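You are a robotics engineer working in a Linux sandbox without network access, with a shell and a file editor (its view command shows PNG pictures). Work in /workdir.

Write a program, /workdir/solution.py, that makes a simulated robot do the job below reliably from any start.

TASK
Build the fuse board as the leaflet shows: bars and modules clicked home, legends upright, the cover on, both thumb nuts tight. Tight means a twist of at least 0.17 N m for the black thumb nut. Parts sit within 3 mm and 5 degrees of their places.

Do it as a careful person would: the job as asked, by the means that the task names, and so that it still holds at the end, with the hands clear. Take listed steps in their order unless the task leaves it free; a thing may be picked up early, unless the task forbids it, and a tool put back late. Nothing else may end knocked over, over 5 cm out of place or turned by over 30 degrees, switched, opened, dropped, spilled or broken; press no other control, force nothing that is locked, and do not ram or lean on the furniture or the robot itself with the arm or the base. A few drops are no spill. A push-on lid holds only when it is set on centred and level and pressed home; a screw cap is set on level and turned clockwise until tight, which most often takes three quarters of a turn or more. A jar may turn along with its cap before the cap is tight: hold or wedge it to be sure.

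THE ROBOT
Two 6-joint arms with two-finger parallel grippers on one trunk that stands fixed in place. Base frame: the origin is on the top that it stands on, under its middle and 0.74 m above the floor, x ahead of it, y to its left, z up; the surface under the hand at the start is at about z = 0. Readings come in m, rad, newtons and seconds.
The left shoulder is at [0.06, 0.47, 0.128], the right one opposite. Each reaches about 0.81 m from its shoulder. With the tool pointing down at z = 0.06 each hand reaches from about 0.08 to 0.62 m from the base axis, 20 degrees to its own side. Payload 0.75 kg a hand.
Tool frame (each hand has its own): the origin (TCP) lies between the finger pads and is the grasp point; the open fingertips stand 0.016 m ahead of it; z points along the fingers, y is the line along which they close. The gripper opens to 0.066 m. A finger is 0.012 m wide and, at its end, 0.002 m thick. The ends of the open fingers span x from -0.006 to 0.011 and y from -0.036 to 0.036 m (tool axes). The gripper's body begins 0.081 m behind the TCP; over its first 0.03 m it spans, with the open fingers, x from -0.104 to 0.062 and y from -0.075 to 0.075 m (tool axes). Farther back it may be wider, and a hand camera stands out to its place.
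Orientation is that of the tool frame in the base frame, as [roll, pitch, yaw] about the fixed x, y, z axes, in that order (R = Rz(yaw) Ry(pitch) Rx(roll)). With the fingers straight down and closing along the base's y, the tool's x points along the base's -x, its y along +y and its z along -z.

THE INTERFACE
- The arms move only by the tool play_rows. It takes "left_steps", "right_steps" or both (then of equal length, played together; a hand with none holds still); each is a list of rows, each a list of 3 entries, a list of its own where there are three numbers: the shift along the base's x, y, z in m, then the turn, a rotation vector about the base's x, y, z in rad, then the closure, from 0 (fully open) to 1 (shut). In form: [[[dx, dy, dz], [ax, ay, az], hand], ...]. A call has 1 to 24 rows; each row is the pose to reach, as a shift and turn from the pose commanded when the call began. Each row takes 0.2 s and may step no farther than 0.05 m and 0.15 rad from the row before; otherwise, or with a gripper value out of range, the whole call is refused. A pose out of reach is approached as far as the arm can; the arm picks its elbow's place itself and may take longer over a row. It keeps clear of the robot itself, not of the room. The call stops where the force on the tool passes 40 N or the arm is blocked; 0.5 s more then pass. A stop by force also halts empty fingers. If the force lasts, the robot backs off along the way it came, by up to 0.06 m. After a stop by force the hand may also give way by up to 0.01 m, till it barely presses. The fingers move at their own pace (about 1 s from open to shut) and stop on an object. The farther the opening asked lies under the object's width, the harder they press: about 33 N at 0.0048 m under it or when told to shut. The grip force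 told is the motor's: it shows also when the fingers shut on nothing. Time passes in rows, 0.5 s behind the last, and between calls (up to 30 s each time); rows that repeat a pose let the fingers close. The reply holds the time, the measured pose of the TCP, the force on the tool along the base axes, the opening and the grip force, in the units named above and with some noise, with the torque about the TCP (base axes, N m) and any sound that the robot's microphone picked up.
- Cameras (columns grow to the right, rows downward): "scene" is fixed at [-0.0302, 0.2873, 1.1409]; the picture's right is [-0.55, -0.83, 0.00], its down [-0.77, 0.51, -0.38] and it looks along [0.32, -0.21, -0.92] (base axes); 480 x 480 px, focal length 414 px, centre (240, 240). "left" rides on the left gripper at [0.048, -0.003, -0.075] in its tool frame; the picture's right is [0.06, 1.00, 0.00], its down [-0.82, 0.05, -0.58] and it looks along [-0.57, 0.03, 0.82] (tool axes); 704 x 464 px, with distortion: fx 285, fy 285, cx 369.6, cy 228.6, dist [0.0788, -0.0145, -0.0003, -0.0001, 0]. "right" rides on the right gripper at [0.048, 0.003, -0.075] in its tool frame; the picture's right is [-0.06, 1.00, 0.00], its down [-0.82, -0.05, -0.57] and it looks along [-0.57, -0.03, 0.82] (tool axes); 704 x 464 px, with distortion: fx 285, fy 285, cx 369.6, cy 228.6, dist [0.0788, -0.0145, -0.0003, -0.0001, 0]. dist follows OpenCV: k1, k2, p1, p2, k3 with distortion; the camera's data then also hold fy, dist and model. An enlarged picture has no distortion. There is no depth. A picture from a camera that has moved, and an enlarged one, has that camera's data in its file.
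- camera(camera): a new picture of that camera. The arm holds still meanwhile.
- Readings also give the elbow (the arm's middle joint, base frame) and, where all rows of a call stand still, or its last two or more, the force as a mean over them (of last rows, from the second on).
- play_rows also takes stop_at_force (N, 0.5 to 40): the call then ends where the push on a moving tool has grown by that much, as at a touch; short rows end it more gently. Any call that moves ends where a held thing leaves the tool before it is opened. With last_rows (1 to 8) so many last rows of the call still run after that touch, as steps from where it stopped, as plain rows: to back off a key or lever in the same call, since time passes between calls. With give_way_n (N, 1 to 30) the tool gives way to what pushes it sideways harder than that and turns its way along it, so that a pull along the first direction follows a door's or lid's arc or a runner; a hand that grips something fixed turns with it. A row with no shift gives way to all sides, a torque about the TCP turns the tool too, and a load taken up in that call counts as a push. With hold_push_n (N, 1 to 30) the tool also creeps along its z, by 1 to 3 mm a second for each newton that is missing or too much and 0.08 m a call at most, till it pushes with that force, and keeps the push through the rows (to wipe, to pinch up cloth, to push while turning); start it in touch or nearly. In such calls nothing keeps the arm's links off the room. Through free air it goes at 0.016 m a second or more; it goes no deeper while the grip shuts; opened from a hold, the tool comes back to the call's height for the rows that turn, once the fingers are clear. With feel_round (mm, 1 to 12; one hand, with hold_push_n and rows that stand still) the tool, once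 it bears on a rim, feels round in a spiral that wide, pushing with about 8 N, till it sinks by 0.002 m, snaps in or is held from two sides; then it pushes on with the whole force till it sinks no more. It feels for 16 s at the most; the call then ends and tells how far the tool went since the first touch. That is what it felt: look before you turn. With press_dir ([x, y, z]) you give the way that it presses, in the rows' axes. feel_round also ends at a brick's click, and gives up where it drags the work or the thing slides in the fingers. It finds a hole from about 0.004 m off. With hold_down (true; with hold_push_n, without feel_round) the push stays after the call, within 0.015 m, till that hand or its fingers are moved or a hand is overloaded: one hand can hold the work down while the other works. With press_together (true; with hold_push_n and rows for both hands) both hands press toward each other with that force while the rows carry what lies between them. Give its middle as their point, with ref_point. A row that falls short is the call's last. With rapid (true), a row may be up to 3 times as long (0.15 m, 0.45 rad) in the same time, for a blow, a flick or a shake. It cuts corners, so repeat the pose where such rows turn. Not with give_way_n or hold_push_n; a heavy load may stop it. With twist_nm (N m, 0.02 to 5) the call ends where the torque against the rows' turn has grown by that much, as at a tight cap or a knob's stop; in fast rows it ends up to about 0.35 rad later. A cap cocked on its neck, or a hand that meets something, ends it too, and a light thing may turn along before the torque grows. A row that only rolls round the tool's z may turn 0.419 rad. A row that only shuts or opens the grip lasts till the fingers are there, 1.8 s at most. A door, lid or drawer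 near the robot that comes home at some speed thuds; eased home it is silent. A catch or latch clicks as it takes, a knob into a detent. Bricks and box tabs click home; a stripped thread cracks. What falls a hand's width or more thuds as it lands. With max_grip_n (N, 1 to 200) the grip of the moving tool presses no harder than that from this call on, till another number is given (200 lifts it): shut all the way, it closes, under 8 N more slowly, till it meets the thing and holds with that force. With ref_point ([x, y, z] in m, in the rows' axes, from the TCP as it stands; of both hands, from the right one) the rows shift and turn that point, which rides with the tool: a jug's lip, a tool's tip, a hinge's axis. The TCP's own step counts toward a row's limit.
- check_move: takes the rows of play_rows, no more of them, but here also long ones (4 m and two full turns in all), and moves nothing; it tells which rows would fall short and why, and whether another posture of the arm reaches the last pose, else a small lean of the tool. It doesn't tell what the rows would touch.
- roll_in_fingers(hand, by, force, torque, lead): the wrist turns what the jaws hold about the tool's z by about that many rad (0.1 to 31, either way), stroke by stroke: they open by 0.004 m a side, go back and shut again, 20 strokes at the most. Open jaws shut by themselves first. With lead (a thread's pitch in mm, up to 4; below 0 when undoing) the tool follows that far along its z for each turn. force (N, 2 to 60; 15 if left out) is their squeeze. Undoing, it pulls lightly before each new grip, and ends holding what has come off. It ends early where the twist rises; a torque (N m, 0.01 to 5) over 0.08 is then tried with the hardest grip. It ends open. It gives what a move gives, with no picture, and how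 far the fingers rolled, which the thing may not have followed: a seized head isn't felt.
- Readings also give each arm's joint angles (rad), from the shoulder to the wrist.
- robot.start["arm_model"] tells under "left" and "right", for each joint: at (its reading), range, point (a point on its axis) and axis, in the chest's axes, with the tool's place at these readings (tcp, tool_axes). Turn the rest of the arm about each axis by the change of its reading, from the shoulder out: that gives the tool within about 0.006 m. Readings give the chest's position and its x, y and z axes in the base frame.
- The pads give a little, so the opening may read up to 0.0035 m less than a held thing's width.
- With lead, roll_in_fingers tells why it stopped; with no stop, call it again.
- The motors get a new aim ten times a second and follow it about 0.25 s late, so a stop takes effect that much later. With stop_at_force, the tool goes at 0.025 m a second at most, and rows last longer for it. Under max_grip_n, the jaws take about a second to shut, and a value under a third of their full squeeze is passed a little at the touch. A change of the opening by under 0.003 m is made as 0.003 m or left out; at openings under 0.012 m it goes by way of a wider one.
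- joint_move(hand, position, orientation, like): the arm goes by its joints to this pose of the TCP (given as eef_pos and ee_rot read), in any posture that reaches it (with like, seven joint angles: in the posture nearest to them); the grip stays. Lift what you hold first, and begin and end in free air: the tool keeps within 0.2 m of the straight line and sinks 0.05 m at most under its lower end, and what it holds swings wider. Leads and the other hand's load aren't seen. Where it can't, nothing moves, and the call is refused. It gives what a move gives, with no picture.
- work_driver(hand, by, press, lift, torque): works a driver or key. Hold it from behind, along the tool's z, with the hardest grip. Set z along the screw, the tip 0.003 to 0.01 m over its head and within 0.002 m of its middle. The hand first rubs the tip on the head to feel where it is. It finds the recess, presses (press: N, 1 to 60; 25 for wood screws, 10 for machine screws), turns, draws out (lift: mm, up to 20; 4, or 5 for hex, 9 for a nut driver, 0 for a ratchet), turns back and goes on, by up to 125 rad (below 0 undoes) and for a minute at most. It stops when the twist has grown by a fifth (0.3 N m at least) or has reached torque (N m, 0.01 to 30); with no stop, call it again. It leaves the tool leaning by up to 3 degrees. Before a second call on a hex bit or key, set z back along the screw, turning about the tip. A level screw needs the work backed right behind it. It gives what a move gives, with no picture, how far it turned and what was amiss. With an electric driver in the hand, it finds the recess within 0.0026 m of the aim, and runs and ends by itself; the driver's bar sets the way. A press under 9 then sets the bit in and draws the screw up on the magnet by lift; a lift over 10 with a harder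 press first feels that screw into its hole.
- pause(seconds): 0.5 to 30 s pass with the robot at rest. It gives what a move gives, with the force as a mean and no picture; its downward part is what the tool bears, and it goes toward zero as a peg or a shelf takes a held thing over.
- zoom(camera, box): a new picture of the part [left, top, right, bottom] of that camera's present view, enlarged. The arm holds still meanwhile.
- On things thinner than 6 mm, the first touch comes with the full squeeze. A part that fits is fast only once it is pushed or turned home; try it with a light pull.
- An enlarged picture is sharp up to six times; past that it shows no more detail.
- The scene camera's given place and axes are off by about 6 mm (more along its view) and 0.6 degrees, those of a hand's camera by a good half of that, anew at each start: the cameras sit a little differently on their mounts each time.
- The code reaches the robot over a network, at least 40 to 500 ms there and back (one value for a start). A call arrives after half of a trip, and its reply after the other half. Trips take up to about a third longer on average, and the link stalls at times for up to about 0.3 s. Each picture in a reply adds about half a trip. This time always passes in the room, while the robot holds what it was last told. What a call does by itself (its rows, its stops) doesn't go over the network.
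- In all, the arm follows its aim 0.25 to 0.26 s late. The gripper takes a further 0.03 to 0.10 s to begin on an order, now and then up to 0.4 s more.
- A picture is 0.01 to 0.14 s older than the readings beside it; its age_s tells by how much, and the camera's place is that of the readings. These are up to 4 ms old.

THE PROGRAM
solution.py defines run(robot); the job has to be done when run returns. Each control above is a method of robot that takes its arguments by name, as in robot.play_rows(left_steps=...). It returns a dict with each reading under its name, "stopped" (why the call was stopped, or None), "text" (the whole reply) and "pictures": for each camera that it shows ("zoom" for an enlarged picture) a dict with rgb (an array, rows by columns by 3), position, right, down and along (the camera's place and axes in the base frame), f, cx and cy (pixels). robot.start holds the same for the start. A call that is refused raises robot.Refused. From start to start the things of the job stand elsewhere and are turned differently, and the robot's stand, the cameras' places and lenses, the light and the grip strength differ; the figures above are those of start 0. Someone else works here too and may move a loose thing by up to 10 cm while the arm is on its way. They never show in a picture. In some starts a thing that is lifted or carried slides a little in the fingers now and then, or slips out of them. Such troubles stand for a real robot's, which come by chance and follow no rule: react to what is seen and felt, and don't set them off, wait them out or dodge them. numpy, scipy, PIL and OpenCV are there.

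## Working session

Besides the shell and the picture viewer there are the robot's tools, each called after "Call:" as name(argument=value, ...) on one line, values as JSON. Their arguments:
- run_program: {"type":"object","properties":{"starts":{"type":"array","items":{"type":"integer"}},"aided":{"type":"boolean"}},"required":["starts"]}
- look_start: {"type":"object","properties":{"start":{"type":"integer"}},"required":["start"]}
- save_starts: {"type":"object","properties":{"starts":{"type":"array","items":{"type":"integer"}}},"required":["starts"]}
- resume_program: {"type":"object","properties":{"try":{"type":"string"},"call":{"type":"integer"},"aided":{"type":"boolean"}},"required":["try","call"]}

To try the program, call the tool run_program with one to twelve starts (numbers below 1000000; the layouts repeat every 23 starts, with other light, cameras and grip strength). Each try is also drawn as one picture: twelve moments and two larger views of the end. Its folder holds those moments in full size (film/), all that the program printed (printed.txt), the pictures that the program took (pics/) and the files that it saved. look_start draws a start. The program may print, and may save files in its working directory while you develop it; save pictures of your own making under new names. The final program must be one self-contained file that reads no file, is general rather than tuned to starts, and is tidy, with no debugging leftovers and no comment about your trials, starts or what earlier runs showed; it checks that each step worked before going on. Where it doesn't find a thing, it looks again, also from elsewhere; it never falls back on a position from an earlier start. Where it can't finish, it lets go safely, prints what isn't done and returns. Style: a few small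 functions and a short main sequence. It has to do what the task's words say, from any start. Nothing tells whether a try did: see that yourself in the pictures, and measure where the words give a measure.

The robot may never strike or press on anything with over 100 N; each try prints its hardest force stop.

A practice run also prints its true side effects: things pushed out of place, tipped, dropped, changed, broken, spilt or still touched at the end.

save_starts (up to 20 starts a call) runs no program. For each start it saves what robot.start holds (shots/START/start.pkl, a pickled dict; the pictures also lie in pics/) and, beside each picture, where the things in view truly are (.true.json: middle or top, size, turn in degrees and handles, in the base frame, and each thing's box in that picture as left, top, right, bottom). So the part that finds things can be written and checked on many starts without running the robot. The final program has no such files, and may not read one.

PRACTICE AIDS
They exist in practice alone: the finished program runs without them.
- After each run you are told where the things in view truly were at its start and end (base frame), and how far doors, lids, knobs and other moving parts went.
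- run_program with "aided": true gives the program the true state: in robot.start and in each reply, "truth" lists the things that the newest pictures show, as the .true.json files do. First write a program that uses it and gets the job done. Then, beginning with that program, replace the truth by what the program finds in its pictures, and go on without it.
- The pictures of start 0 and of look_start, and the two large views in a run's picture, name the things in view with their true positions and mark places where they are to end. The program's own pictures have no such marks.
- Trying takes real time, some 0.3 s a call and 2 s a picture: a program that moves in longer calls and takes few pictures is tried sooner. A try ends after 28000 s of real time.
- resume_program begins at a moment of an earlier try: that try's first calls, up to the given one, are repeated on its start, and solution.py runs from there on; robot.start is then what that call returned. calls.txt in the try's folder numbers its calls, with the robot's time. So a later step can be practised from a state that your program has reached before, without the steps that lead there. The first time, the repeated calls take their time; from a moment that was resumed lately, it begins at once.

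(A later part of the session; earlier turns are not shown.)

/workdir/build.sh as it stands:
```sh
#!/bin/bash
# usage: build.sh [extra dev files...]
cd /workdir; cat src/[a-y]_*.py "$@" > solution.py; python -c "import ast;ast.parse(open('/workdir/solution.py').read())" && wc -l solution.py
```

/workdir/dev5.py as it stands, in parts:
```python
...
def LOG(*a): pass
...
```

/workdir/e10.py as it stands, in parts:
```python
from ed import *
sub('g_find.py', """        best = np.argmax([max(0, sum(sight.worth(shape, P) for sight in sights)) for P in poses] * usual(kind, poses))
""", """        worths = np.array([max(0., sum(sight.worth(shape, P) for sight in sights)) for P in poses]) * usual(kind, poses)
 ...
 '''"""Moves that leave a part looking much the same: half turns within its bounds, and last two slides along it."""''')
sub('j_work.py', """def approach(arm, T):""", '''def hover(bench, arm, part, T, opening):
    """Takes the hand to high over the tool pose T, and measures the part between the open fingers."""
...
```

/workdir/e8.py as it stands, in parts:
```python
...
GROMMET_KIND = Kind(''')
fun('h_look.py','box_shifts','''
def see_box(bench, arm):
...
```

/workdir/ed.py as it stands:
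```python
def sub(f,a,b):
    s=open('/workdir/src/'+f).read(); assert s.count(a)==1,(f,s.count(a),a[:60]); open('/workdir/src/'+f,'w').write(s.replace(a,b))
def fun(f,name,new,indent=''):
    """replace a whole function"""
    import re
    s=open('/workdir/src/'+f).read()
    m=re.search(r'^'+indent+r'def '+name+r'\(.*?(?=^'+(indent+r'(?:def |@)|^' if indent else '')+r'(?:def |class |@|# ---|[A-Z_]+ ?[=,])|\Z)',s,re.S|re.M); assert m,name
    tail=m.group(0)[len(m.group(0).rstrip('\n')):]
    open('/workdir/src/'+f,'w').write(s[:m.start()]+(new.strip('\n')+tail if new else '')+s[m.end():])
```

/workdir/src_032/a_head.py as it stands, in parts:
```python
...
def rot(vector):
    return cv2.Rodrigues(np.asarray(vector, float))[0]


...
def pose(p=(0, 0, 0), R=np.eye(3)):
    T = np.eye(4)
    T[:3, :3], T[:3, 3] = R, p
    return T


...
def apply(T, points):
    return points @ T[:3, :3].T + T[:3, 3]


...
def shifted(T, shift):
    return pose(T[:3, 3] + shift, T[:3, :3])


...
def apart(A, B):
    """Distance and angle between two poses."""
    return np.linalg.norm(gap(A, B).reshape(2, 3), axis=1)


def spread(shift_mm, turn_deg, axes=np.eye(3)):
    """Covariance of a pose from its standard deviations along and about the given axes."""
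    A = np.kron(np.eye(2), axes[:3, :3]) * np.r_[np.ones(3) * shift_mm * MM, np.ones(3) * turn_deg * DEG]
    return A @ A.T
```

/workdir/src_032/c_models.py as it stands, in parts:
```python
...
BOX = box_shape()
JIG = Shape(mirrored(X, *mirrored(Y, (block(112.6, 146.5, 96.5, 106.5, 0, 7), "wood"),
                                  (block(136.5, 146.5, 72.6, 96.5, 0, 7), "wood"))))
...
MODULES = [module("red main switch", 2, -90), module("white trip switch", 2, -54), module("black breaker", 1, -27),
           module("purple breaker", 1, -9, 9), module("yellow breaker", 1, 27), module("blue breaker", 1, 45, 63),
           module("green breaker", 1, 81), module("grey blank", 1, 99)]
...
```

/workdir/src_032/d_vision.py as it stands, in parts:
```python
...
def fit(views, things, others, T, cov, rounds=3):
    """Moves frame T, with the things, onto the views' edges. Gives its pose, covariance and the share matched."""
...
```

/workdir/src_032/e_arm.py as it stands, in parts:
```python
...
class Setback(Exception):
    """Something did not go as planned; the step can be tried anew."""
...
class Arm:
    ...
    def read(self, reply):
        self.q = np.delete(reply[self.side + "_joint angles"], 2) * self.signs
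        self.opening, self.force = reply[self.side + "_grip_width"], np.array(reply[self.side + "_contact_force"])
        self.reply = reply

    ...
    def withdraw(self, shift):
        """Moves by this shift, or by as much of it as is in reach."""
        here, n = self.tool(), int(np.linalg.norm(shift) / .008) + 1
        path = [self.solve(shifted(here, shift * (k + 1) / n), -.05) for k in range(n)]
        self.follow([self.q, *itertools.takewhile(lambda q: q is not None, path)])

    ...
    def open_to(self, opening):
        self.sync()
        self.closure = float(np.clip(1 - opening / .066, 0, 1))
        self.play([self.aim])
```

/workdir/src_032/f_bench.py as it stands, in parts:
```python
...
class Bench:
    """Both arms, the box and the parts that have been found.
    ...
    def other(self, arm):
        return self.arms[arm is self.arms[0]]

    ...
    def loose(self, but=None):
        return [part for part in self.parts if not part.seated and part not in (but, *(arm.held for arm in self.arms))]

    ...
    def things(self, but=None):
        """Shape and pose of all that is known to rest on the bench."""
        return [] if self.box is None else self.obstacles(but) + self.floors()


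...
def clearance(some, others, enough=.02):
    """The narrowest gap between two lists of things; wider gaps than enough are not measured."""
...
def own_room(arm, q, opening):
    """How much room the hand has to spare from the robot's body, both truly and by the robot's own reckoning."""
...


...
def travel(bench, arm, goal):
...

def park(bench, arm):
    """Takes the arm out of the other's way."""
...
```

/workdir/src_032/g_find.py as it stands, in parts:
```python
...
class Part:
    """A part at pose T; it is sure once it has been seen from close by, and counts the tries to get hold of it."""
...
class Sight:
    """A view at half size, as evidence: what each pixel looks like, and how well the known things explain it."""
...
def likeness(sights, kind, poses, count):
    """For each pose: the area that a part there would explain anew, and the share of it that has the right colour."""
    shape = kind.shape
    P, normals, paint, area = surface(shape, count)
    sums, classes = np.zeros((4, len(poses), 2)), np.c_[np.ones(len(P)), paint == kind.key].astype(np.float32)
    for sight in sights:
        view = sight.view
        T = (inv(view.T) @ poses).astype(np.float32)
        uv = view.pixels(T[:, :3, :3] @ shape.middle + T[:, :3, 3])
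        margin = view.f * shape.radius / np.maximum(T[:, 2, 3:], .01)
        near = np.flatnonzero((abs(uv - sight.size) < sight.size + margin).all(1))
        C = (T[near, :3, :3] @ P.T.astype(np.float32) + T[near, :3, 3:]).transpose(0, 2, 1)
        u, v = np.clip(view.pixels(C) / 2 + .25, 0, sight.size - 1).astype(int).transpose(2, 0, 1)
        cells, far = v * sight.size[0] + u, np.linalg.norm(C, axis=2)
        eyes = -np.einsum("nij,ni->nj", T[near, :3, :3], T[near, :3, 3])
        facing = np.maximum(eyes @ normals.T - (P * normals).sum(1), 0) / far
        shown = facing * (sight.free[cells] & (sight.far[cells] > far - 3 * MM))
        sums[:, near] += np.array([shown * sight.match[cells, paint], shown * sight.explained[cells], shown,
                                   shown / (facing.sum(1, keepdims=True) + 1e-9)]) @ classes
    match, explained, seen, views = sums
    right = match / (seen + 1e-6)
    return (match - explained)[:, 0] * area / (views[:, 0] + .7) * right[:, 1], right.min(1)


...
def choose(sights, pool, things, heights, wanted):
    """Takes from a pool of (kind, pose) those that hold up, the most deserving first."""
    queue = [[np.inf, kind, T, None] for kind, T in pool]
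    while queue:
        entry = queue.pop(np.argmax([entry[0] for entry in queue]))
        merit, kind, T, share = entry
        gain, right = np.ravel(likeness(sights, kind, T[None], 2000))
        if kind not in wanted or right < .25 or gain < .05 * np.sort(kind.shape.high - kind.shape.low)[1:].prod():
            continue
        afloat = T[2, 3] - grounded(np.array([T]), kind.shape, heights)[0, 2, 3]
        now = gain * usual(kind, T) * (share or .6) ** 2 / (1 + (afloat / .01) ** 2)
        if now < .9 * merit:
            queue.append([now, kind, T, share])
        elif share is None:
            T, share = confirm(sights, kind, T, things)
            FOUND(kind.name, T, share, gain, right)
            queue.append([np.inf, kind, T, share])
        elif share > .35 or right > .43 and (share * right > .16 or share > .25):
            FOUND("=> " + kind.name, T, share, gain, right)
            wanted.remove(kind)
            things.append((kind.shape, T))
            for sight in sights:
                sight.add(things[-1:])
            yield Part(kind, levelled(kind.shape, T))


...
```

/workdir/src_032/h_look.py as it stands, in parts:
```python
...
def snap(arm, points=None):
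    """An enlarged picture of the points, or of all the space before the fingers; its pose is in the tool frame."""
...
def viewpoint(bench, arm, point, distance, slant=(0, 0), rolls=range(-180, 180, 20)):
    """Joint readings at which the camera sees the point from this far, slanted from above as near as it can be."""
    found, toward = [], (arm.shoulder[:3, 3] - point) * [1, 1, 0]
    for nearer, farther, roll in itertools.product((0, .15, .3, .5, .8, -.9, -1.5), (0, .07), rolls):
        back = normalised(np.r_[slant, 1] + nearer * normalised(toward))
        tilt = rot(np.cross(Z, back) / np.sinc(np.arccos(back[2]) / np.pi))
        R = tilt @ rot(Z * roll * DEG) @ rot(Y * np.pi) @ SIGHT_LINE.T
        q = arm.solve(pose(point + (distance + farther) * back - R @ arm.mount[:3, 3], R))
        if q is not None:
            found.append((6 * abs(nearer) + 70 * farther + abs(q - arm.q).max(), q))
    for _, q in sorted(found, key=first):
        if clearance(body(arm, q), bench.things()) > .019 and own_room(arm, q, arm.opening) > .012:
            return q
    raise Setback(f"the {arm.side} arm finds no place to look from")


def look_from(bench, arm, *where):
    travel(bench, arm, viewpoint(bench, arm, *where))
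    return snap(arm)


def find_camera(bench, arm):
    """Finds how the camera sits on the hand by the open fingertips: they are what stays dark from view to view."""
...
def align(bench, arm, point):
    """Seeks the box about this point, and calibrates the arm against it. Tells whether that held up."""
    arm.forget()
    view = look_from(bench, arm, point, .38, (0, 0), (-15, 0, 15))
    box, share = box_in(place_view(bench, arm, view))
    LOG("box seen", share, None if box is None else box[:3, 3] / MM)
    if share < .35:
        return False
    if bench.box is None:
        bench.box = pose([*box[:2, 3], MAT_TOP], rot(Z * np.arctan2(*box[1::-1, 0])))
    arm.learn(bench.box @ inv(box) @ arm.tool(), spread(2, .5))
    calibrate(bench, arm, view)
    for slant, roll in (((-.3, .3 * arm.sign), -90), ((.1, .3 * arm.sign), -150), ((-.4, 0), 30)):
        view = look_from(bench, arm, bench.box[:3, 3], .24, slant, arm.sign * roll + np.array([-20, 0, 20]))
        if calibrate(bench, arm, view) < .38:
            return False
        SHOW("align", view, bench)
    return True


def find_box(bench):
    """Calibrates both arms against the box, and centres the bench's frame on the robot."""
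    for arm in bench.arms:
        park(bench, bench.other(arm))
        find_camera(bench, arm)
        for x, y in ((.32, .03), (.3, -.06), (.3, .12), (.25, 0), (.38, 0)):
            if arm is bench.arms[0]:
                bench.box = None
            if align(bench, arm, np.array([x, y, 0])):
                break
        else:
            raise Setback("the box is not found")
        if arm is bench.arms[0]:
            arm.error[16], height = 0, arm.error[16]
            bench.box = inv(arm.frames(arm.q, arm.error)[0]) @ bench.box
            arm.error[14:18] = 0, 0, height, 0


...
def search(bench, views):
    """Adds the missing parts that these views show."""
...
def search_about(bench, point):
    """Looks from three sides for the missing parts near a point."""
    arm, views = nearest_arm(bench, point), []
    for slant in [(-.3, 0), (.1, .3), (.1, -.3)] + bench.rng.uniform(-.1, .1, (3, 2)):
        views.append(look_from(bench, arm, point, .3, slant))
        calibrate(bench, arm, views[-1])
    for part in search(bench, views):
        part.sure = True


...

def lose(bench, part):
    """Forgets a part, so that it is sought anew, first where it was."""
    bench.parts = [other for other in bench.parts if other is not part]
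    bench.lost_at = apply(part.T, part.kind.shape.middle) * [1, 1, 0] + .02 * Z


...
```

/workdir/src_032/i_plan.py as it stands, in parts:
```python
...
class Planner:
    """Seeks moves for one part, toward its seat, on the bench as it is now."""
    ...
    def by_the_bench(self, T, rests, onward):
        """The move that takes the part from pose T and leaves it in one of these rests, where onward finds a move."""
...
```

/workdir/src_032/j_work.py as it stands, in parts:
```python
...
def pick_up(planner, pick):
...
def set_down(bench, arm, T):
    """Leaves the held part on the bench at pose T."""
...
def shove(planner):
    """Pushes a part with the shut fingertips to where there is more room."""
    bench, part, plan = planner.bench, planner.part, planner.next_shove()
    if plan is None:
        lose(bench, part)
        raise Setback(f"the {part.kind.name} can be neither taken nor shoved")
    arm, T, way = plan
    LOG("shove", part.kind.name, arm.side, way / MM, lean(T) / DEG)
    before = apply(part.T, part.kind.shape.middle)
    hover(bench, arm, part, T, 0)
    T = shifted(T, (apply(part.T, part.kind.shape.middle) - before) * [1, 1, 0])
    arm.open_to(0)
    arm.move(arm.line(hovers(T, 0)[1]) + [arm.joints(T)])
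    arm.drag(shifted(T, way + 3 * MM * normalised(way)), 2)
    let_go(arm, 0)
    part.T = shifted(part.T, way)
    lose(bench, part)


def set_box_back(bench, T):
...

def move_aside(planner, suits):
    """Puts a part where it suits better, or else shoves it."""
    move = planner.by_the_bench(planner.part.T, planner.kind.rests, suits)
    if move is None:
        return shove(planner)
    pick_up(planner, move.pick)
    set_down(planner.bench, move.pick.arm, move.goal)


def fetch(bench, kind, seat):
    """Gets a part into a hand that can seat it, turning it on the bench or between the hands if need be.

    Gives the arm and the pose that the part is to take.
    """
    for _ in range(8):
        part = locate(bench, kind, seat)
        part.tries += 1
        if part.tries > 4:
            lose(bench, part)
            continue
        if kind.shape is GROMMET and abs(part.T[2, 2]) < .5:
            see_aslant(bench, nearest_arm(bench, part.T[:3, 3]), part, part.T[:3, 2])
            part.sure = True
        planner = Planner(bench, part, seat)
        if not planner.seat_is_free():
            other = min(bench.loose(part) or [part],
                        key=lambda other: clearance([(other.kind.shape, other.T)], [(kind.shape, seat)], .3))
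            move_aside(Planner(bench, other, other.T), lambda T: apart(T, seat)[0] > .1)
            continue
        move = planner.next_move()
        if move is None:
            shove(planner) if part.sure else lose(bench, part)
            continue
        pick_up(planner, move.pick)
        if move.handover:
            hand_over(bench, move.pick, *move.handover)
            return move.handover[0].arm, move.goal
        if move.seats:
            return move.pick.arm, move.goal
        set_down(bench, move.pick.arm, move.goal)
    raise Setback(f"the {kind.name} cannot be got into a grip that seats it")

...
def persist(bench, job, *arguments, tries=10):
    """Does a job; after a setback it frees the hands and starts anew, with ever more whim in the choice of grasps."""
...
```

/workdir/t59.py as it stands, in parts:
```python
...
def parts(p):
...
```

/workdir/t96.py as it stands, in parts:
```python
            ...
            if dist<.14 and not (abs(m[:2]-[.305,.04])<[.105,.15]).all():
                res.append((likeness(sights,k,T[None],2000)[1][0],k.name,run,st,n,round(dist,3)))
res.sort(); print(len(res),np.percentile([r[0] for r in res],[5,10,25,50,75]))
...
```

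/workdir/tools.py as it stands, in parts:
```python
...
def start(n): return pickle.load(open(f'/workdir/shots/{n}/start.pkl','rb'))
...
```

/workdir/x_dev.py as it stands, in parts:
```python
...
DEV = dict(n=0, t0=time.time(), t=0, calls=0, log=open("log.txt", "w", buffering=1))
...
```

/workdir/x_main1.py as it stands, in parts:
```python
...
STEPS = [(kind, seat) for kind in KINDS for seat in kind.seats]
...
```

View /workdir/v/a.png

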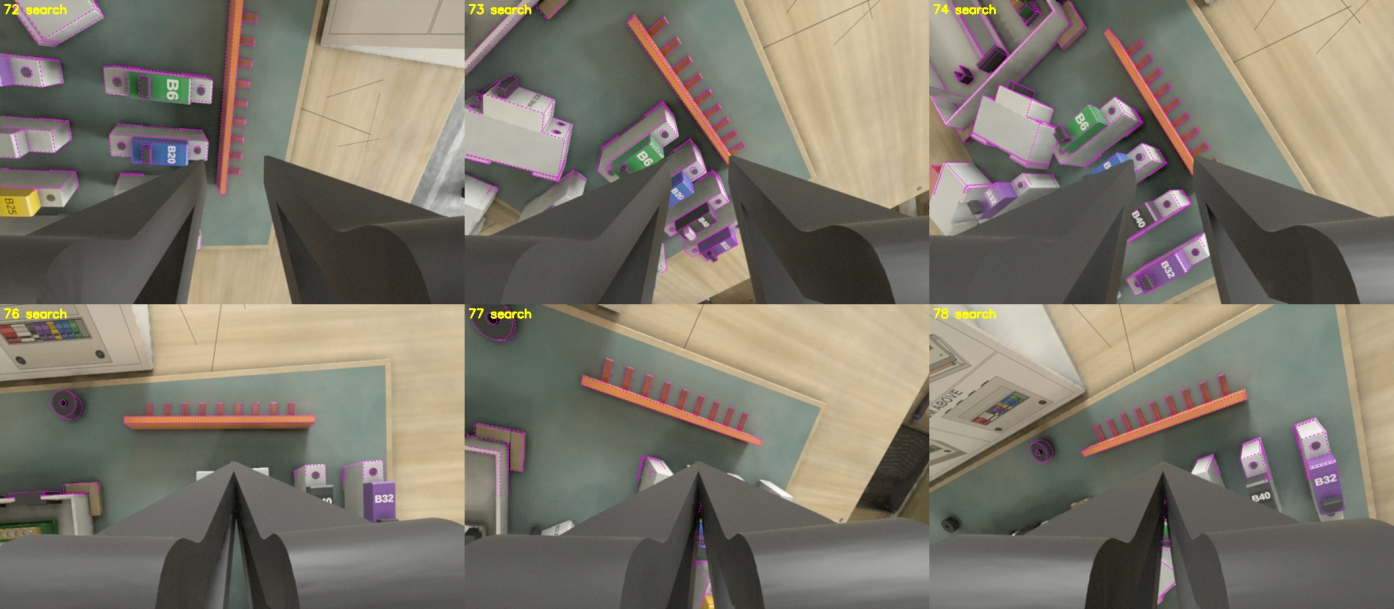

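```bash
cd /workdir && cat > e11.py <<'EOF'
from ed import *
sub('g_find.py', '''    """For each pose: the area that a part there would explain anew, and the share of it that has the right colour."""''',
'''    """For each pose of a part: the area explained anew, the share with the right colour, and how often it is seen."""''')
sub('g_find.py', "* right[:, 1], right.min(1)\n", "* right[:, 1], right.min(1), views.min(1)\n")
sub('g_find.py', "gain, right = np.ravel(likeness(", "gain, right, _ = np.ravel(likeness(")
sub('h_look.py', "own_room(arm, q, arm.opening) > .012", "own_room(arm, q, .066) > .012")
sub('h_look.py', """    travel(bench, arm, viewpoint(bench, arm, *where))
    return snap(arm)
""", """    travel(bench, arm, viewpoint(bench, arm, *where))
    if arm.opening < .06:
        arm.open_to(.066)
    return snap(arm)
""")
sub('h_look.py', """    park(bench, bench.other(arm))
    arm.open_to(.066)
    view = place_view""", """    park(bench, bench.other(arm))
    view = place_view""")
sub('h_look.py', '''    """Looks from three sides for the missing parts near a point."""''', '''    """Looks from three sides for the parts near a point that are missing, or no longer lie as they did."""''')
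sub('h_look.py', """    for part in search(bench, views):
        part.sure = True
""", """    sights = [Sight(view, bench.things()) for view in views]
    for part in bench.loose():
        _, right, seen = np.ravel(likeness(sights, part.kind, part.T[None], 2000))
        if np.linalg.norm(apply(part.T, part.kind.shape.middle) - point) < .13 and seen > .6 and right < .42:
            LOG("gone", part.kind.name, right, seen)
            bench.parts.remove(part)
    for part in search(bench, views):
        part.sure = True
""")
EOF
python e11.py; sed -i 's/res.append((likeness(sights,k,T\[None\],2000)\[1\]\[0\],/res.append((*np.ravel(likeness(sights,k,T[None],2000))[1:].round(2),/' t96.py; echo "print(np.percentile([r[1] for r in res],[5,10,25,50,75]))" >> t96.py;  OMP_NUM_THREADS=1 timeout 550 python t96.py | sed -n '1,8p;$p'; grep -n "likeness" src/*.py | cut -c1-150
```

```text
142 [0.59 0.63 0.69 0.78 0.85]
0.23 0.05 green breaker 31 104 78 0.066
0.35 0.04 blue breaker 31 104 78 0.064
0.49 0.06 black breaker 31 101 91 0.072
0.54 0.95 yellow breaker 27 81 572 0.089
0.54 1.03 yellow breaker 27 81 537 0.082
0.55 0.68 yellow breaker 27 81 659 0.137
0.58 0.85 green earth bar 31 98 61 0.125
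[0.12 0.28 0.53 1.04 1.94]
src/g_find.py:93:def likeness(sights, kind, poses, count):
src/g_find.py:178:    scores = np.concatenate([likeness(sights, kind, some, 200)[0] for some in np.split(poses, 8)])
src/g_find.py:185:        scores = likeness(sights, kind, poses, 300)[0] * usual(kind, poses)
src/g_find.py:287:        gain, right, _ = np.ravel(likeness(sights, kind, T[None], 2000))
src/h_look.py:172:        _, right, seen = np.ravel(likeness(sights, part.kind, part.T[None], 2000))
src/h_look.py:210:        right = likeness(sights, part.kind, T[None], 2000)[1][0]
```

```bash
cd /workdir && cat > e12.py <<'EOF'
from ed import *
sub('h_look.py', "seen > .6 and right < .42", "seen > .25 and right < .42")
sub('j_work.py', '''    """Pushes a part with the shut fingertips to where there is more room."""''', '''    """Pushes a part with the shut fingertips to where there is more room. Tells whether there was a way to."""''')
sub('j_work.py', """        lose(bench, part)
        raise Setback(f"the {part.kind.name} can be neither taken nor shoved")
""", """        return False
""")
sub('j_work.py', """    part.T = shifted(part.T, way)
    lose(bench, part)
""", """    part.T = shifted(part.T, way)
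    lose(bench, part)
    return True
""")
fun('j_work.py', 'move_aside', '''def move_aside(planner, suits):
    """Puts a part where it suits better, or else shoves it. Tells whether there was a way to do either."""
    move = planner.by_the_bench(planner.part.T, planner.kind.rests, suits)
    if move is None:
        return shove(planner)
    pick_up(planner, move.pick)
    set_down(planner.bench, move.pick.arm, move.goal)
    return True


def make_room(bench, part, T):
    """Moves away one of the loose parts that lie close to this part when it is at pose T: the nearest, if it can."""
    rooms = [(clearance([(other.kind.shape, other.T)], [(part.kind.shape, T)], .08), other)
             for other in bench.loose(part)]
    for room, other in sorted(rooms, key=first):
        if room < .08 and move_aside(Planner(bench, other, other.T), lambda place: apart(place, T)[0] > .1):
            return
    lose(bench, part)
    raise Setback(f"there is no room to handle the {part.kind.name}")
''')
sub('j_work.py', """            other = min(bench.loose(part) or [part],
                        key=lambda other: clearance([(other.kind.shape, other.T)], [(kind.shape, seat)], .3))
            move_aside(Planner(bench, other, other.T), lambda T: apart(T, seat)[0] > .1)
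            continue
""", """            make_room(bench, part, seat)
            continue
""")
sub('j_work.py', """            shove(planner) if part.sure else lose(bench, part)
            continue
""", """            if part.sure and not shove(planner):
                make_room(bench, part, part.T)
            lose(bench, part)
            continue
""")
EOF
python e12.py; sed -n '/^def move_aside/,/^def miss/p' src/j_work.py
cat > x_todo.py <<'EOF'
TODO, SHAKEN = range(9, 12), False
def restore(robot):
    bench = Bench(robot); DEV['bench'] = bench
    for arm in bench.arms: arm.withdraw(.08 * Z); arm.open_to(.066)
    persist(bench, find_box, tries=3)
    for kind, seat in STEPS[:9]:
        bench.parts.append(Part(kind, bench.box @ seat)); bench.parts[-1].seated = True
    persist(bench, survey)
    pickle.dump(dict(box=bench.box, parts=[(p.kind.name, p.T) for p in bench.parts], arms=[(a.error, a.mount, a.q) for a in bench.arms]), open("state.pkl", "wb"))
    blue = [p for p in bench.loose() if p.kind.name == "blue breaker" and p.T[0, 3] > .33][0]
    bench.parts = [p for p in bench.parts if p.seated or not (p.T[0, 3] > .33 and p.T[1, 3] < blue.T[1, 3] - .01)]
    bench.parts.append(Part(MODULES[3], shifted(blue.T, -.098 * Y)))
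    bench.lost_at = blue.T[:3, 3] * [1, 1, 0] + [0, -.049, .02]
    return bench, 9
EOF
export OMP_NUM_THREADS=1; (timeout 560 python mock.py 0 2>&1 | tail -5); ./build.sh x_dev.py x_main1.py x_todo.py
```

```text
def move_aside(planner, suits):
    """Puts a part where it suits better, or else shoves it. Tells whether there was a way to do either."""
    move = planner.by_the_bench(planner.part.T, planner.kind.rests, suits)
    if move is None:
        return shove(planner)
    pick_up(planner, move.pick)
    set_down(planner.bench, move.pick.arm, move.goal)
    return True


def make_room(bench, part, T):
    """Moves away one of the loose parts that lie close to this part when it is at pose T: the nearest, if it can."""
    rooms = [(clearance([(other.kind.shape, other.T)], [(part.kind.shape, T)], .08), other)
             for other in bench.loose(part)]
    for room, other in sorted(rooms, key=first):
        if room < .08 and move_aside(Planner(bench, other, other.T), lambda place: apart(place, T)[0] > .1):
            return
    lose(bench, part)
    raise Setback(f"there is no room to handle the {part.kind.name}")


def fetch(bench, kind, seat):
    """Gets a part into a hand that can seat it, turning it on the bench or between the hands if need be.

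    Gives the arm and the pose that the part is to take.
    """
    for _ in range(8):
        part = locate(bench, kind, seat)
        part.tries += 1
        if part.tries > 4:
            lose(bench, part)
            continue
        if kind.shape is GROMMET and abs(part.T[2, 2]) < .5:
            see_aslant(bench, nearest_arm(bench, part.T[:3, 3]), part, part.T[:3, 2])
            part.sure = True
        planner = Planner(bench, part, seat)
        if not planner.seat_is_free():
            make_room(bench, part, seat)
            continue
        move = planner.next_move()
        if move is None:
            if part.sure and not shove(planner):
                make_room(bench, part, part.T)
            lose(bench, part)
            continue
        pick_up(planner, move.pick)
        if move.handover:
            hand_over(bench, move.pick, *move.handover)
            return move.handover[0].arm, move.goal
        if move.seats:
            return move.pick.arm, move.goal
        set_down(bench, move.pick.arm, move.goal)
    raise Setback(f"the {kind.name} cannot be got into a grip that seats it")


def miss(arm, target):
0 sim 666 s, 383 calls, cpu 22
2268 solution.py
```

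Call:
resume_program(try="runs/032_start89", call=493)

```text
start 89: the program ran to its end; ended at 1020 s after 0 calls; force stops 0; side effects: none; picture: runs/033_start89/film.png
truly, at the start (base frame, m): slide-in grommet middle [0.534, 0.306, 0.011], turned 41.0 degrees; slide-in grommet middle [0.498, 0.368, 0.021], turned 121.0 degrees; slide-in grommet middle [0.437, 0.382, 0.021], turned 176.0 degrees; slide-in grommet middle [0.432, 0.259, 0.021], turned 99.0 degrees; orange busbar middle [0.504, -0.361, 0.021], turned -102.0 degrees; fuse board cover middle [0.305, 0.345, 0.033], turned -90.0 degrees; blue neutral bar middle [0.48, 0.101, 0.021], turned -90.0 degrees; green earth bar middle [0.439, 0.009, 0.016], turned 74.0 degrees; red main switch middle [0.162, -0.146, 0.023], turned 180.0 degrees; white trip switch middle [0.331, -0.141, 0.027], turned -113.0 degrees; black breaker middle [0.37, -0.318, 0.047], turned -90.0 degrees; purple breaker middle [0.245, -0.22, 0.047], turned -90.0 degrees; purple breaker middle [0.37, -0.367, 0.047], turned -90.0 degrees; yellow breaker middle [0.245, -0.318, 0.047], turned -90.0 degrees; blue breaker middle [0.37, -0.269, 0.047], turned -90.0 degrees; blue breaker middle [0.245, -0.367, 0.047], turned -90.0 degrees
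truly, at the end (base frame, m): slide-in grommet middle [0.398, 0.011, 0.026], turned 91.0 degrees; slide-in grommet middle [0.398, 0.072, 0.026], turned 90.0 degrees; slide-in grommet middle [0.397, 0.132, 0.026], turned 90.0 degrees; slide-in grommet middle [0.399, -0.049, 0.026], turned 91.0 degrees; orange busbar middle [0.262, 0.04, 0.025], turned -89.0 degrees; fuse board cover middle [0.305, 0.345, 0.033], turned -90.0 degrees; blue neutral bar middle [0.365, 0.099, 0.025], turned -89.0 degrees; green earth bar middle [0.367, -0.017, 0.025], turned 91.0 degrees; red main switch middle [0.304, 0.131, 0.058], turned -90.0 degrees; white trip switch middle [0.305, 0.095, 0.058], turned -89.0 degrees; black breaker middle [0.369, -0.357, 0.03], turned -87.0 degrees; purple breaker middle [0.245, -0.22, 0.047], turned -90.0 degrees; purple breaker middle [0.371, -0.422, 0.016], turned 90.0 degrees; yellow breaker middle [0.245, -0.318, 0.047], turned -90.0 degrees; blue breaker middle [0.37, -0.269, 0.047], turned -90.0 degrees; blue breaker middle [0.245, -0.367, 0.047], turned -90.0 degrees
KeyError: 'left'
 1412
```

```bash
cd /workdir && python - <<'EOF'
s=open('x_todo.py').read()
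s=s.replace("    bench = Bench(robot); DEV","    for side in ('left', 'right'): robot.start['pictures'][side] = robot.camera(camera=side)['pictures'][side]\n    bench = Bench(robot); DEV")
s=s.replace("    for arm in bench.arms: arm.withdraw(.08 * Z); arm.open_to(.066)\n","    for arm in bench.arms: arm.open_to(.066)\n")
open('x_todo.py','w').write(s)
EOF
./build.sh x_dev.py x_main1.py x_todo.py
```

```text
2269 solution.py
```

Call:
resume_program(try="runs/032_start89", call=493)

```text
start 89: the program ran to its end; ended at 1123 s after 67 calls; force stops 0; side effects: none; picture: runs/034_start89/film.png
truly, at the start (base frame, m): slide-in grommet middle [0.534, 0.306, 0.011], turned 41.0 degrees; slide-in grommet middle [0.498, 0.368, 0.021], turned 121.0 degrees; slide-in grommet middle [0.437, 0.382, 0.021], turned 176.0 degrees; slide-in grommet middle [0.432, 0.259, 0.021], turned 99.0 degrees; orange busbar middle [0.504, -0.361, 0.021], turned -102.0 degrees; fuse board cover middle [0.305, 0.345, 0.033], turned -90.0 degrees; blue neutral bar middle [0.48, 0.101, 0.021], turned -90.0 degrees; green earth bar middle [0.439, 0.009, 0.016], turned 74.0 degrees; red main switch middle [0.162, -0.146, 0.023], turned 180.0 degrees; white trip switch middle [0.331, -0.141, 0.027], turned -113.0 degrees; black breaker middle [0.37, -0.318, 0.047], turned -90.0 degrees; purple breaker middle [0.245, -0.22, 0.047], turned -90.0 degrees; purple breaker middle [0.37, -0.367, 0.047], turned -90.0 degrees; yellow breaker middle [0.245, -0.318, 0.047], turned -90.0 degrees; blue breaker middle [0.37, -0.269, 0.047], turned -90.0 degrees; blue breaker middle [0.245, -0.367, 0.047], turned -90.0 degrees
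truly, at the end (base frame, m): slide-in grommet middle [0.398, 0.011, 0.026], turned 91.0 degrees; slide-in grommet middle [0.398, 0.072, 0.026], turned 90.0 degrees; slide-in grommet middle [0.397, 0.132, 0.026], turned 90.0 degrees; slide-in grommet middle [0.399, -0.049, 0.026], turned 91.0 degrees; orange busbar middle [0.262, 0.04, 0.025], turned -89.0 degrees; fuse board cover middle [0.305, 0.345, 0.033], turned -90.0 degrees; blue neutral bar middle [0.365, 0.099, 0.025], turned -89.0 degrees; green earth bar middle [0.367, -0.017, 0.025], turned 91.0 degrees; red main switch middle [0.304, 0.131, 0.058], turned -90.0 degrees; white trip switch middle [0.305, 0.095, 0.058], turned -89.0 degrees; black breaker middle [0.369, -0.357, 0.03], turned -87.0 degrees; purple breaker middle [0.245, -0.22, 0.047], turned -90.0 degrees; purple breaker middle [0.371, -0.422, 0.016], turned 90.0 degrees; yellow breaker middle [0.245, -0.318, 0.047], turned -90.0 degrees; blue breaker middle [0.37, -0.269, 0.047], turned -90.0 degrees; blue breaker middle [0.245, -0.367, 0.047], turned -90.0 degrees
<run_path>.Setback: the box is not found
 116
```

```bash
cd /workdir && grep "box seen\|cal \|mount" runs/034_start89/log.txt | head -12 | cut -c1-120; cat >> x_todo.py <<'EOF'
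def box_in(view):
    fits = []
    for dx, dy in itertools.product((-.03, -.015, 0, .015, .03), repeat=2):
        T = pose([.305 + dx, .04 + dy, .009], rot(-Z * np.pi / 2))
        fits.append(fit([view], [(BOX, T), (JIG, T)] + [(k.shape, T @ s) for k, s in STEPS[:9]], [], T, spread([8, 8, 8], [3, 3, 4]))[::2])
    return max(fits, key=itemgetter(1))
_assembly = Bench.assembly
def assembly(self):
    if not self.parts: return [(JIG, self.box), (BOX, self.box)] + [(k.shape, self.box @ s) for k, s in STEPS[:9]]
    return _assembly(self)
Bench.assembly = assembly
EOF
./build.sh x_dev.py x_main1.py x_todo.py
```

```text
 1038 c8 mount 0.46 [-1.5 4.4 -4.0] [-0.75 0.30 0.43]
 1046 c10 box seen 0 None
 1048 c11 box seen 0 None
 1051 c12 box seen 0 None
 1053 c13 box seen 0 None
 1056 c14 box seen 0 None
 1071 c20 mount 0.46 [0.00 0.00 -0.06] [-0.01 -0.03 0.01]
 1079 c22 box seen 0 None
 1082 c23 box seen 0 None
 1084 c24 box seen 0 None
 1087 c25 box seen 0 None
 1089 c26 box seen 0 None
2280 solution.py
```

Call:
resume_program(try="runs/032_start89", call=493)

```text
start 89: the program ran to its end; ended at 1371 s after 177 calls; force stops 0; side effects: none; picture: runs/035_start89/film.png
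truly, at the start (base frame, m): slide-in grommet middle [0.534, 0.306, 0.011], turned 41.0 degrees; slide-in grommet middle [0.498, 0.368, 0.021], turned 121.0 degrees; slide-in grommet middle [0.437, 0.382, 0.021], turned 176.0 degrees; slide-in grommet middle [0.432, 0.259, 0.021], turned 99.0 degrees; orange busbar middle [0.504, -0.361, 0.021], turned -102.0 degrees; fuse board cover middle [0.305, 0.345, 0.033], turned -90.0 degrees; blue neutral bar middle [0.48, 0.101, 0.021], turned -90.0 degrees; green earth bar middle [0.439, 0.009, 0.016], turned 74.0 degrees; red main switch middle [0.162, -0.146, 0.023], turned 180.0 degrees; white trip switch middle [0.331, -0.141, 0.027], turned -113.0 degrees; black breaker middle [0.37, -0.318, 0.047], turned -90.0 degrees; purple breaker middle [0.245, -0.22, 0.047], turned -90.0 degrees; purple breaker middle [0.37, -0.367, 0.047], turned -90.0 degrees; yellow breaker middle [0.245, -0.318, 0.047], turned -90.0 degrees; blue breaker middle [0.37, -0.269, 0.047], turned -90.0 degrees; blue breaker middle [0.245, -0.367, 0.047], turned -90.0 degrees
truly, at the end (base frame, m): slide-in grommet middle [0.398, 0.011, 0.026], turned 91.0 degrees; slide-in grommet middle [0.398, 0.072, 0.026], turned 90.0 degrees; slide-in grommet middle [0.397, 0.132, 0.026], turned 90.0 degrees; slide-in grommet middle [0.399, -0.048, 0.026], turned 91.0 degrees; orange busbar middle [0.262, 0.041, 0.025], turned -89.0 degrees; fuse board cover middle [0.305, 0.345, 0.033], turned -90.0 degrees; blue neutral bar middle [0.366, 0.099, 0.025], turned -89.0 degrees; green earth bar middle [0.367, -0.017, 0.025], turned 91.0 degrees; red main switch middle [0.304, 0.131, 0.058], turned -90.0 degrees; white trip switch middle [0.305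, 0.095, 0.058], turned -89.0 degrees; black breaker middle [0.305, 0.068, 0.058], turned -89.0 degrees; purple breaker middle [0.305, 0.05, 0.058], turned -89.0 degrees; purple breaker middle [0.305, 0.032, 0.058], turned -89.0 degrees; yellow breaker middle [0.245, -0.318, 0.047], turned -90.0 degrees; blue breaker middle [0.37, -0.269, 0.047], turned -90.0 degrees; blue breaker middle [0.245, -0.367, 0.047], turned -90.0 degrees
+++ 547
```

```bash
cd /workdir && grep -v " cal \|force\|#.* load\|at grasp\|above" runs/035_start89/log.txt | cut -c1-140 | tail -75
```

```text
 1038 c8 mount 0.46 [-1.5 4.4 -4.0] [-0.74 0.29 0.43]
 1046 c10 box seen 0.47 [296.6 40.7 11.8]
 1053 c11 #1 align
 1056 c12 #2 align
 1063 c14 #3 align
 1083 c19 mount 0.47 [-1.0 -1.4 2.6] [0.17 -0.12 0.03]
 1092 c21 box seen 0.48 [316.1 36.7 3.8]
 1098 c22 #4 align
 1102 c23 #5 align
 1109 c25 #6 align
 1145 c38 => cover [305.1 346.2 10.4] [-0.01 -0.00 1.00] 0.51 32134.1 0.98
 1145 c38 => purple breaker [381.7 -382.9 20.6] [-0.99 -0.00 -0.16] 0.44 2699.7 0.88
 1145 c38 => blue breaker [378.6 -267.0 9.7] [-0.01 -0.00 1.00] 0.57 1140.4 0.80
 1145 c38 => purple breaker [253.3 -219.8 9.1] [-0.00 -0.00 1.00] 0.56 1157.6 0.75
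 1145 c38 => yellow breaker [254.7 -318.1 9.2] [0.00 -0.00 1.00] 0.56 1068.5 0.80
 1145 c38 => blue breaker [255.1 -365.8 9.4] [-0.01 -0.01 1.00] 0.56 1046.7 0.80
 1145 c38 => green breaker [378.1 -218.3 8.5] [-0.01 -0.00 1.00] 0.60 726.0 0.68
 1145 c38 => black breaker [377.3 -319.0 17.5] [-0.94 0.00 0.33] 0.54 2785.9 0.89
 1145 c38 => grey blank [167.5 -284.9 16.7] [0.99 -0.09 -0.06] 0.28 2634.3 0.93
 1145 c38 => thumb nut [478.5 188.2 7.6] [0.01 0.01 1.00] 0.60 256.3 0.84
 1145 c38 => thumb nut [429.5 -146.1 8.9] [0.01 -0.00 1.00] 0.65 240.8 0.83
 1145 c38 #18 search
 1145 c38 ===== 9 black breaker 150
 1166 c42 gone purple breaker 0.02 1.1
 1166 c42 => purple breaker [380.8 -383.2 21.8] [-0.98 0.00 -0.18] 0.44 2492.0 0.87
 1166 c42 => black breaker [376.9 -319.4 16.9] [-0.95 0.00 0.32] 0.57 2885.7 0.92
 1166 c42 #21 search
 1166 c42 left [69.9 -422.9 -28.7]
 1166 c42 pick black breaker right 41.2 [0.00 0.00 60.0] [0.50 0.00 -0.87] 0.06
 1174 c43 #22 part black breaker 0.59 0.85 [1.0 -0.79 -0.63 -0.60 -0.40 -0.40]
 1178 c45 #23 part black breaker 0.57 0.82 [-0.39 0.12 -0.19 -0.05 -0.05 0.16]
 1183 c47 width 44.2 45.0
 1184 c48 set down [344.0 -148.0 9.0] 30.0
 1198 c52 down [1.1 -0.29 0.19 0.29 -0.01 -0.29]
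 1203 c55 pick black breaker right 20.0 [3.5 0.00 57.5] [-0.34 0.00 -0.94] 0.06
 1206 c56 #25 part black breaker 0.66 0.75 [0.46 0.21 -0.12 -0.11 0.10 -0.27]
 1210 c58 #26 part black breaker 0.65 0.61 [-0.13 -0.26 0.18 -0.35 0.12 -0.03]
 1216 c61 width 44.2 45.0
 1233 c67 peck [0.27 3.5 4.5] [3.5 -0.12 4.5 0.47 0.01 0.09] [-0.30 -5.2 13.0]
 1237 c70 peck [0.22 1.4 3.9] [1.3 -0.01 3.9 0.45 -0.02 -0.25] [-1.7 -7.7 13.2]
 1241 c72 pushed 16 [0.41 1.0 3.1 0.49 0.12 -0.10] False
 1244 c73 REPLY play_rows None snap 
 1245 c74 pushed 24 [0.30 0.78 0.21 0.29 0.23 -0.12] True
 1249 c77 ===== 10 purple breaker 329
 1249 c77 left [-56.2 -269.8 -10.9]
 1249 c77 pick purple breaker right 10.0 [3.5 0.00 57.5] [-0.17 0.00 -0.98] 0.06
 1253 c78 #31 part purple breaker 0.59 0.73 [0.46 -0.66 -0.33 0.28 -0.10 -0.15]
 1256 c80 #32 part purple breaker 0.58 0.71 [0.46 -0.02 0.63 0.45 -0.17 -0.15]
 1261 c82 width 44.2 45.0
 1273 c87 peck [0.82 0.82 4.7] [0.83 -0.77 4.7 0.06 -0.05 0.05] [-1.2 -4.0 12.9]
 1276 c88 REPLY play_rows None snap 
 1277 c89 pushed 16 [0.13 0.95 0.72 0.31 0.06 0.00] True
 1281 c92 ===== 11 purple breaker 399
 1281 c92 left [71.4 -452.3 -42.7]
 1281 c92 pick purple breaker right 40.3 [0.00 0.00 60.0] [0.87 0.00 -0.50] 0.06
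 1288 c94 #37 part purple breaker 0.46 0.92 [1.4 -1.7 2.3 2.4 -0.34 -0.04]
 1293 c96 #38 part purple breaker 0.42 0.93 [-0.49 -0.05 -0.16 0.62 0.03 -0.20]
 1298 c98 width 44.2 45.0
 1300 c99 set down [472.0 -196.0 9.0] 60.0
 1314 c103 down [0.62 -0.71 0.90 0.41 -0.01 -0.31]
 1318 c106 pick purple breaker right 10.0 [3.5 0.00 57.5] [-0.17 0.00 -0.98] 0.06
 1329 c108 #40 part purple breaker 0.58 0.89 [0.29 0.99 -0.32 0.17 -0.17 0.64]
 1332 c110 #41 part purple breaker 0.58 0.87 [0.28 0.58 0.75 0.26 -0.32 -0.01]
 1337 c112 width 44.2 45.0
 1354 c118 peck [0.67 1.1 0.96] [1.1 -0.61 0.96 0.05 0.10 -0.06] [0.60 -1.2 11.4]
 1358 c120 pushed 16 [0.44 0.78 0.61 0.27 0.17 -0.12] False
 1360 c121 REPLY play_rows None snap 
 1362 c122 pushed 24 [0.38 0.07 -2.8 -0.06 0.27 -0.11] True
```

```bash
cd /workdir && cp x_todo.py x_todo_89.py && echo "TODO, SHAKEN = range(0,20), False" > x_todo.py && cp -r src src_036 && ./build.sh x_dev.py x_main1.py
```

```text
2254 solution.py
```

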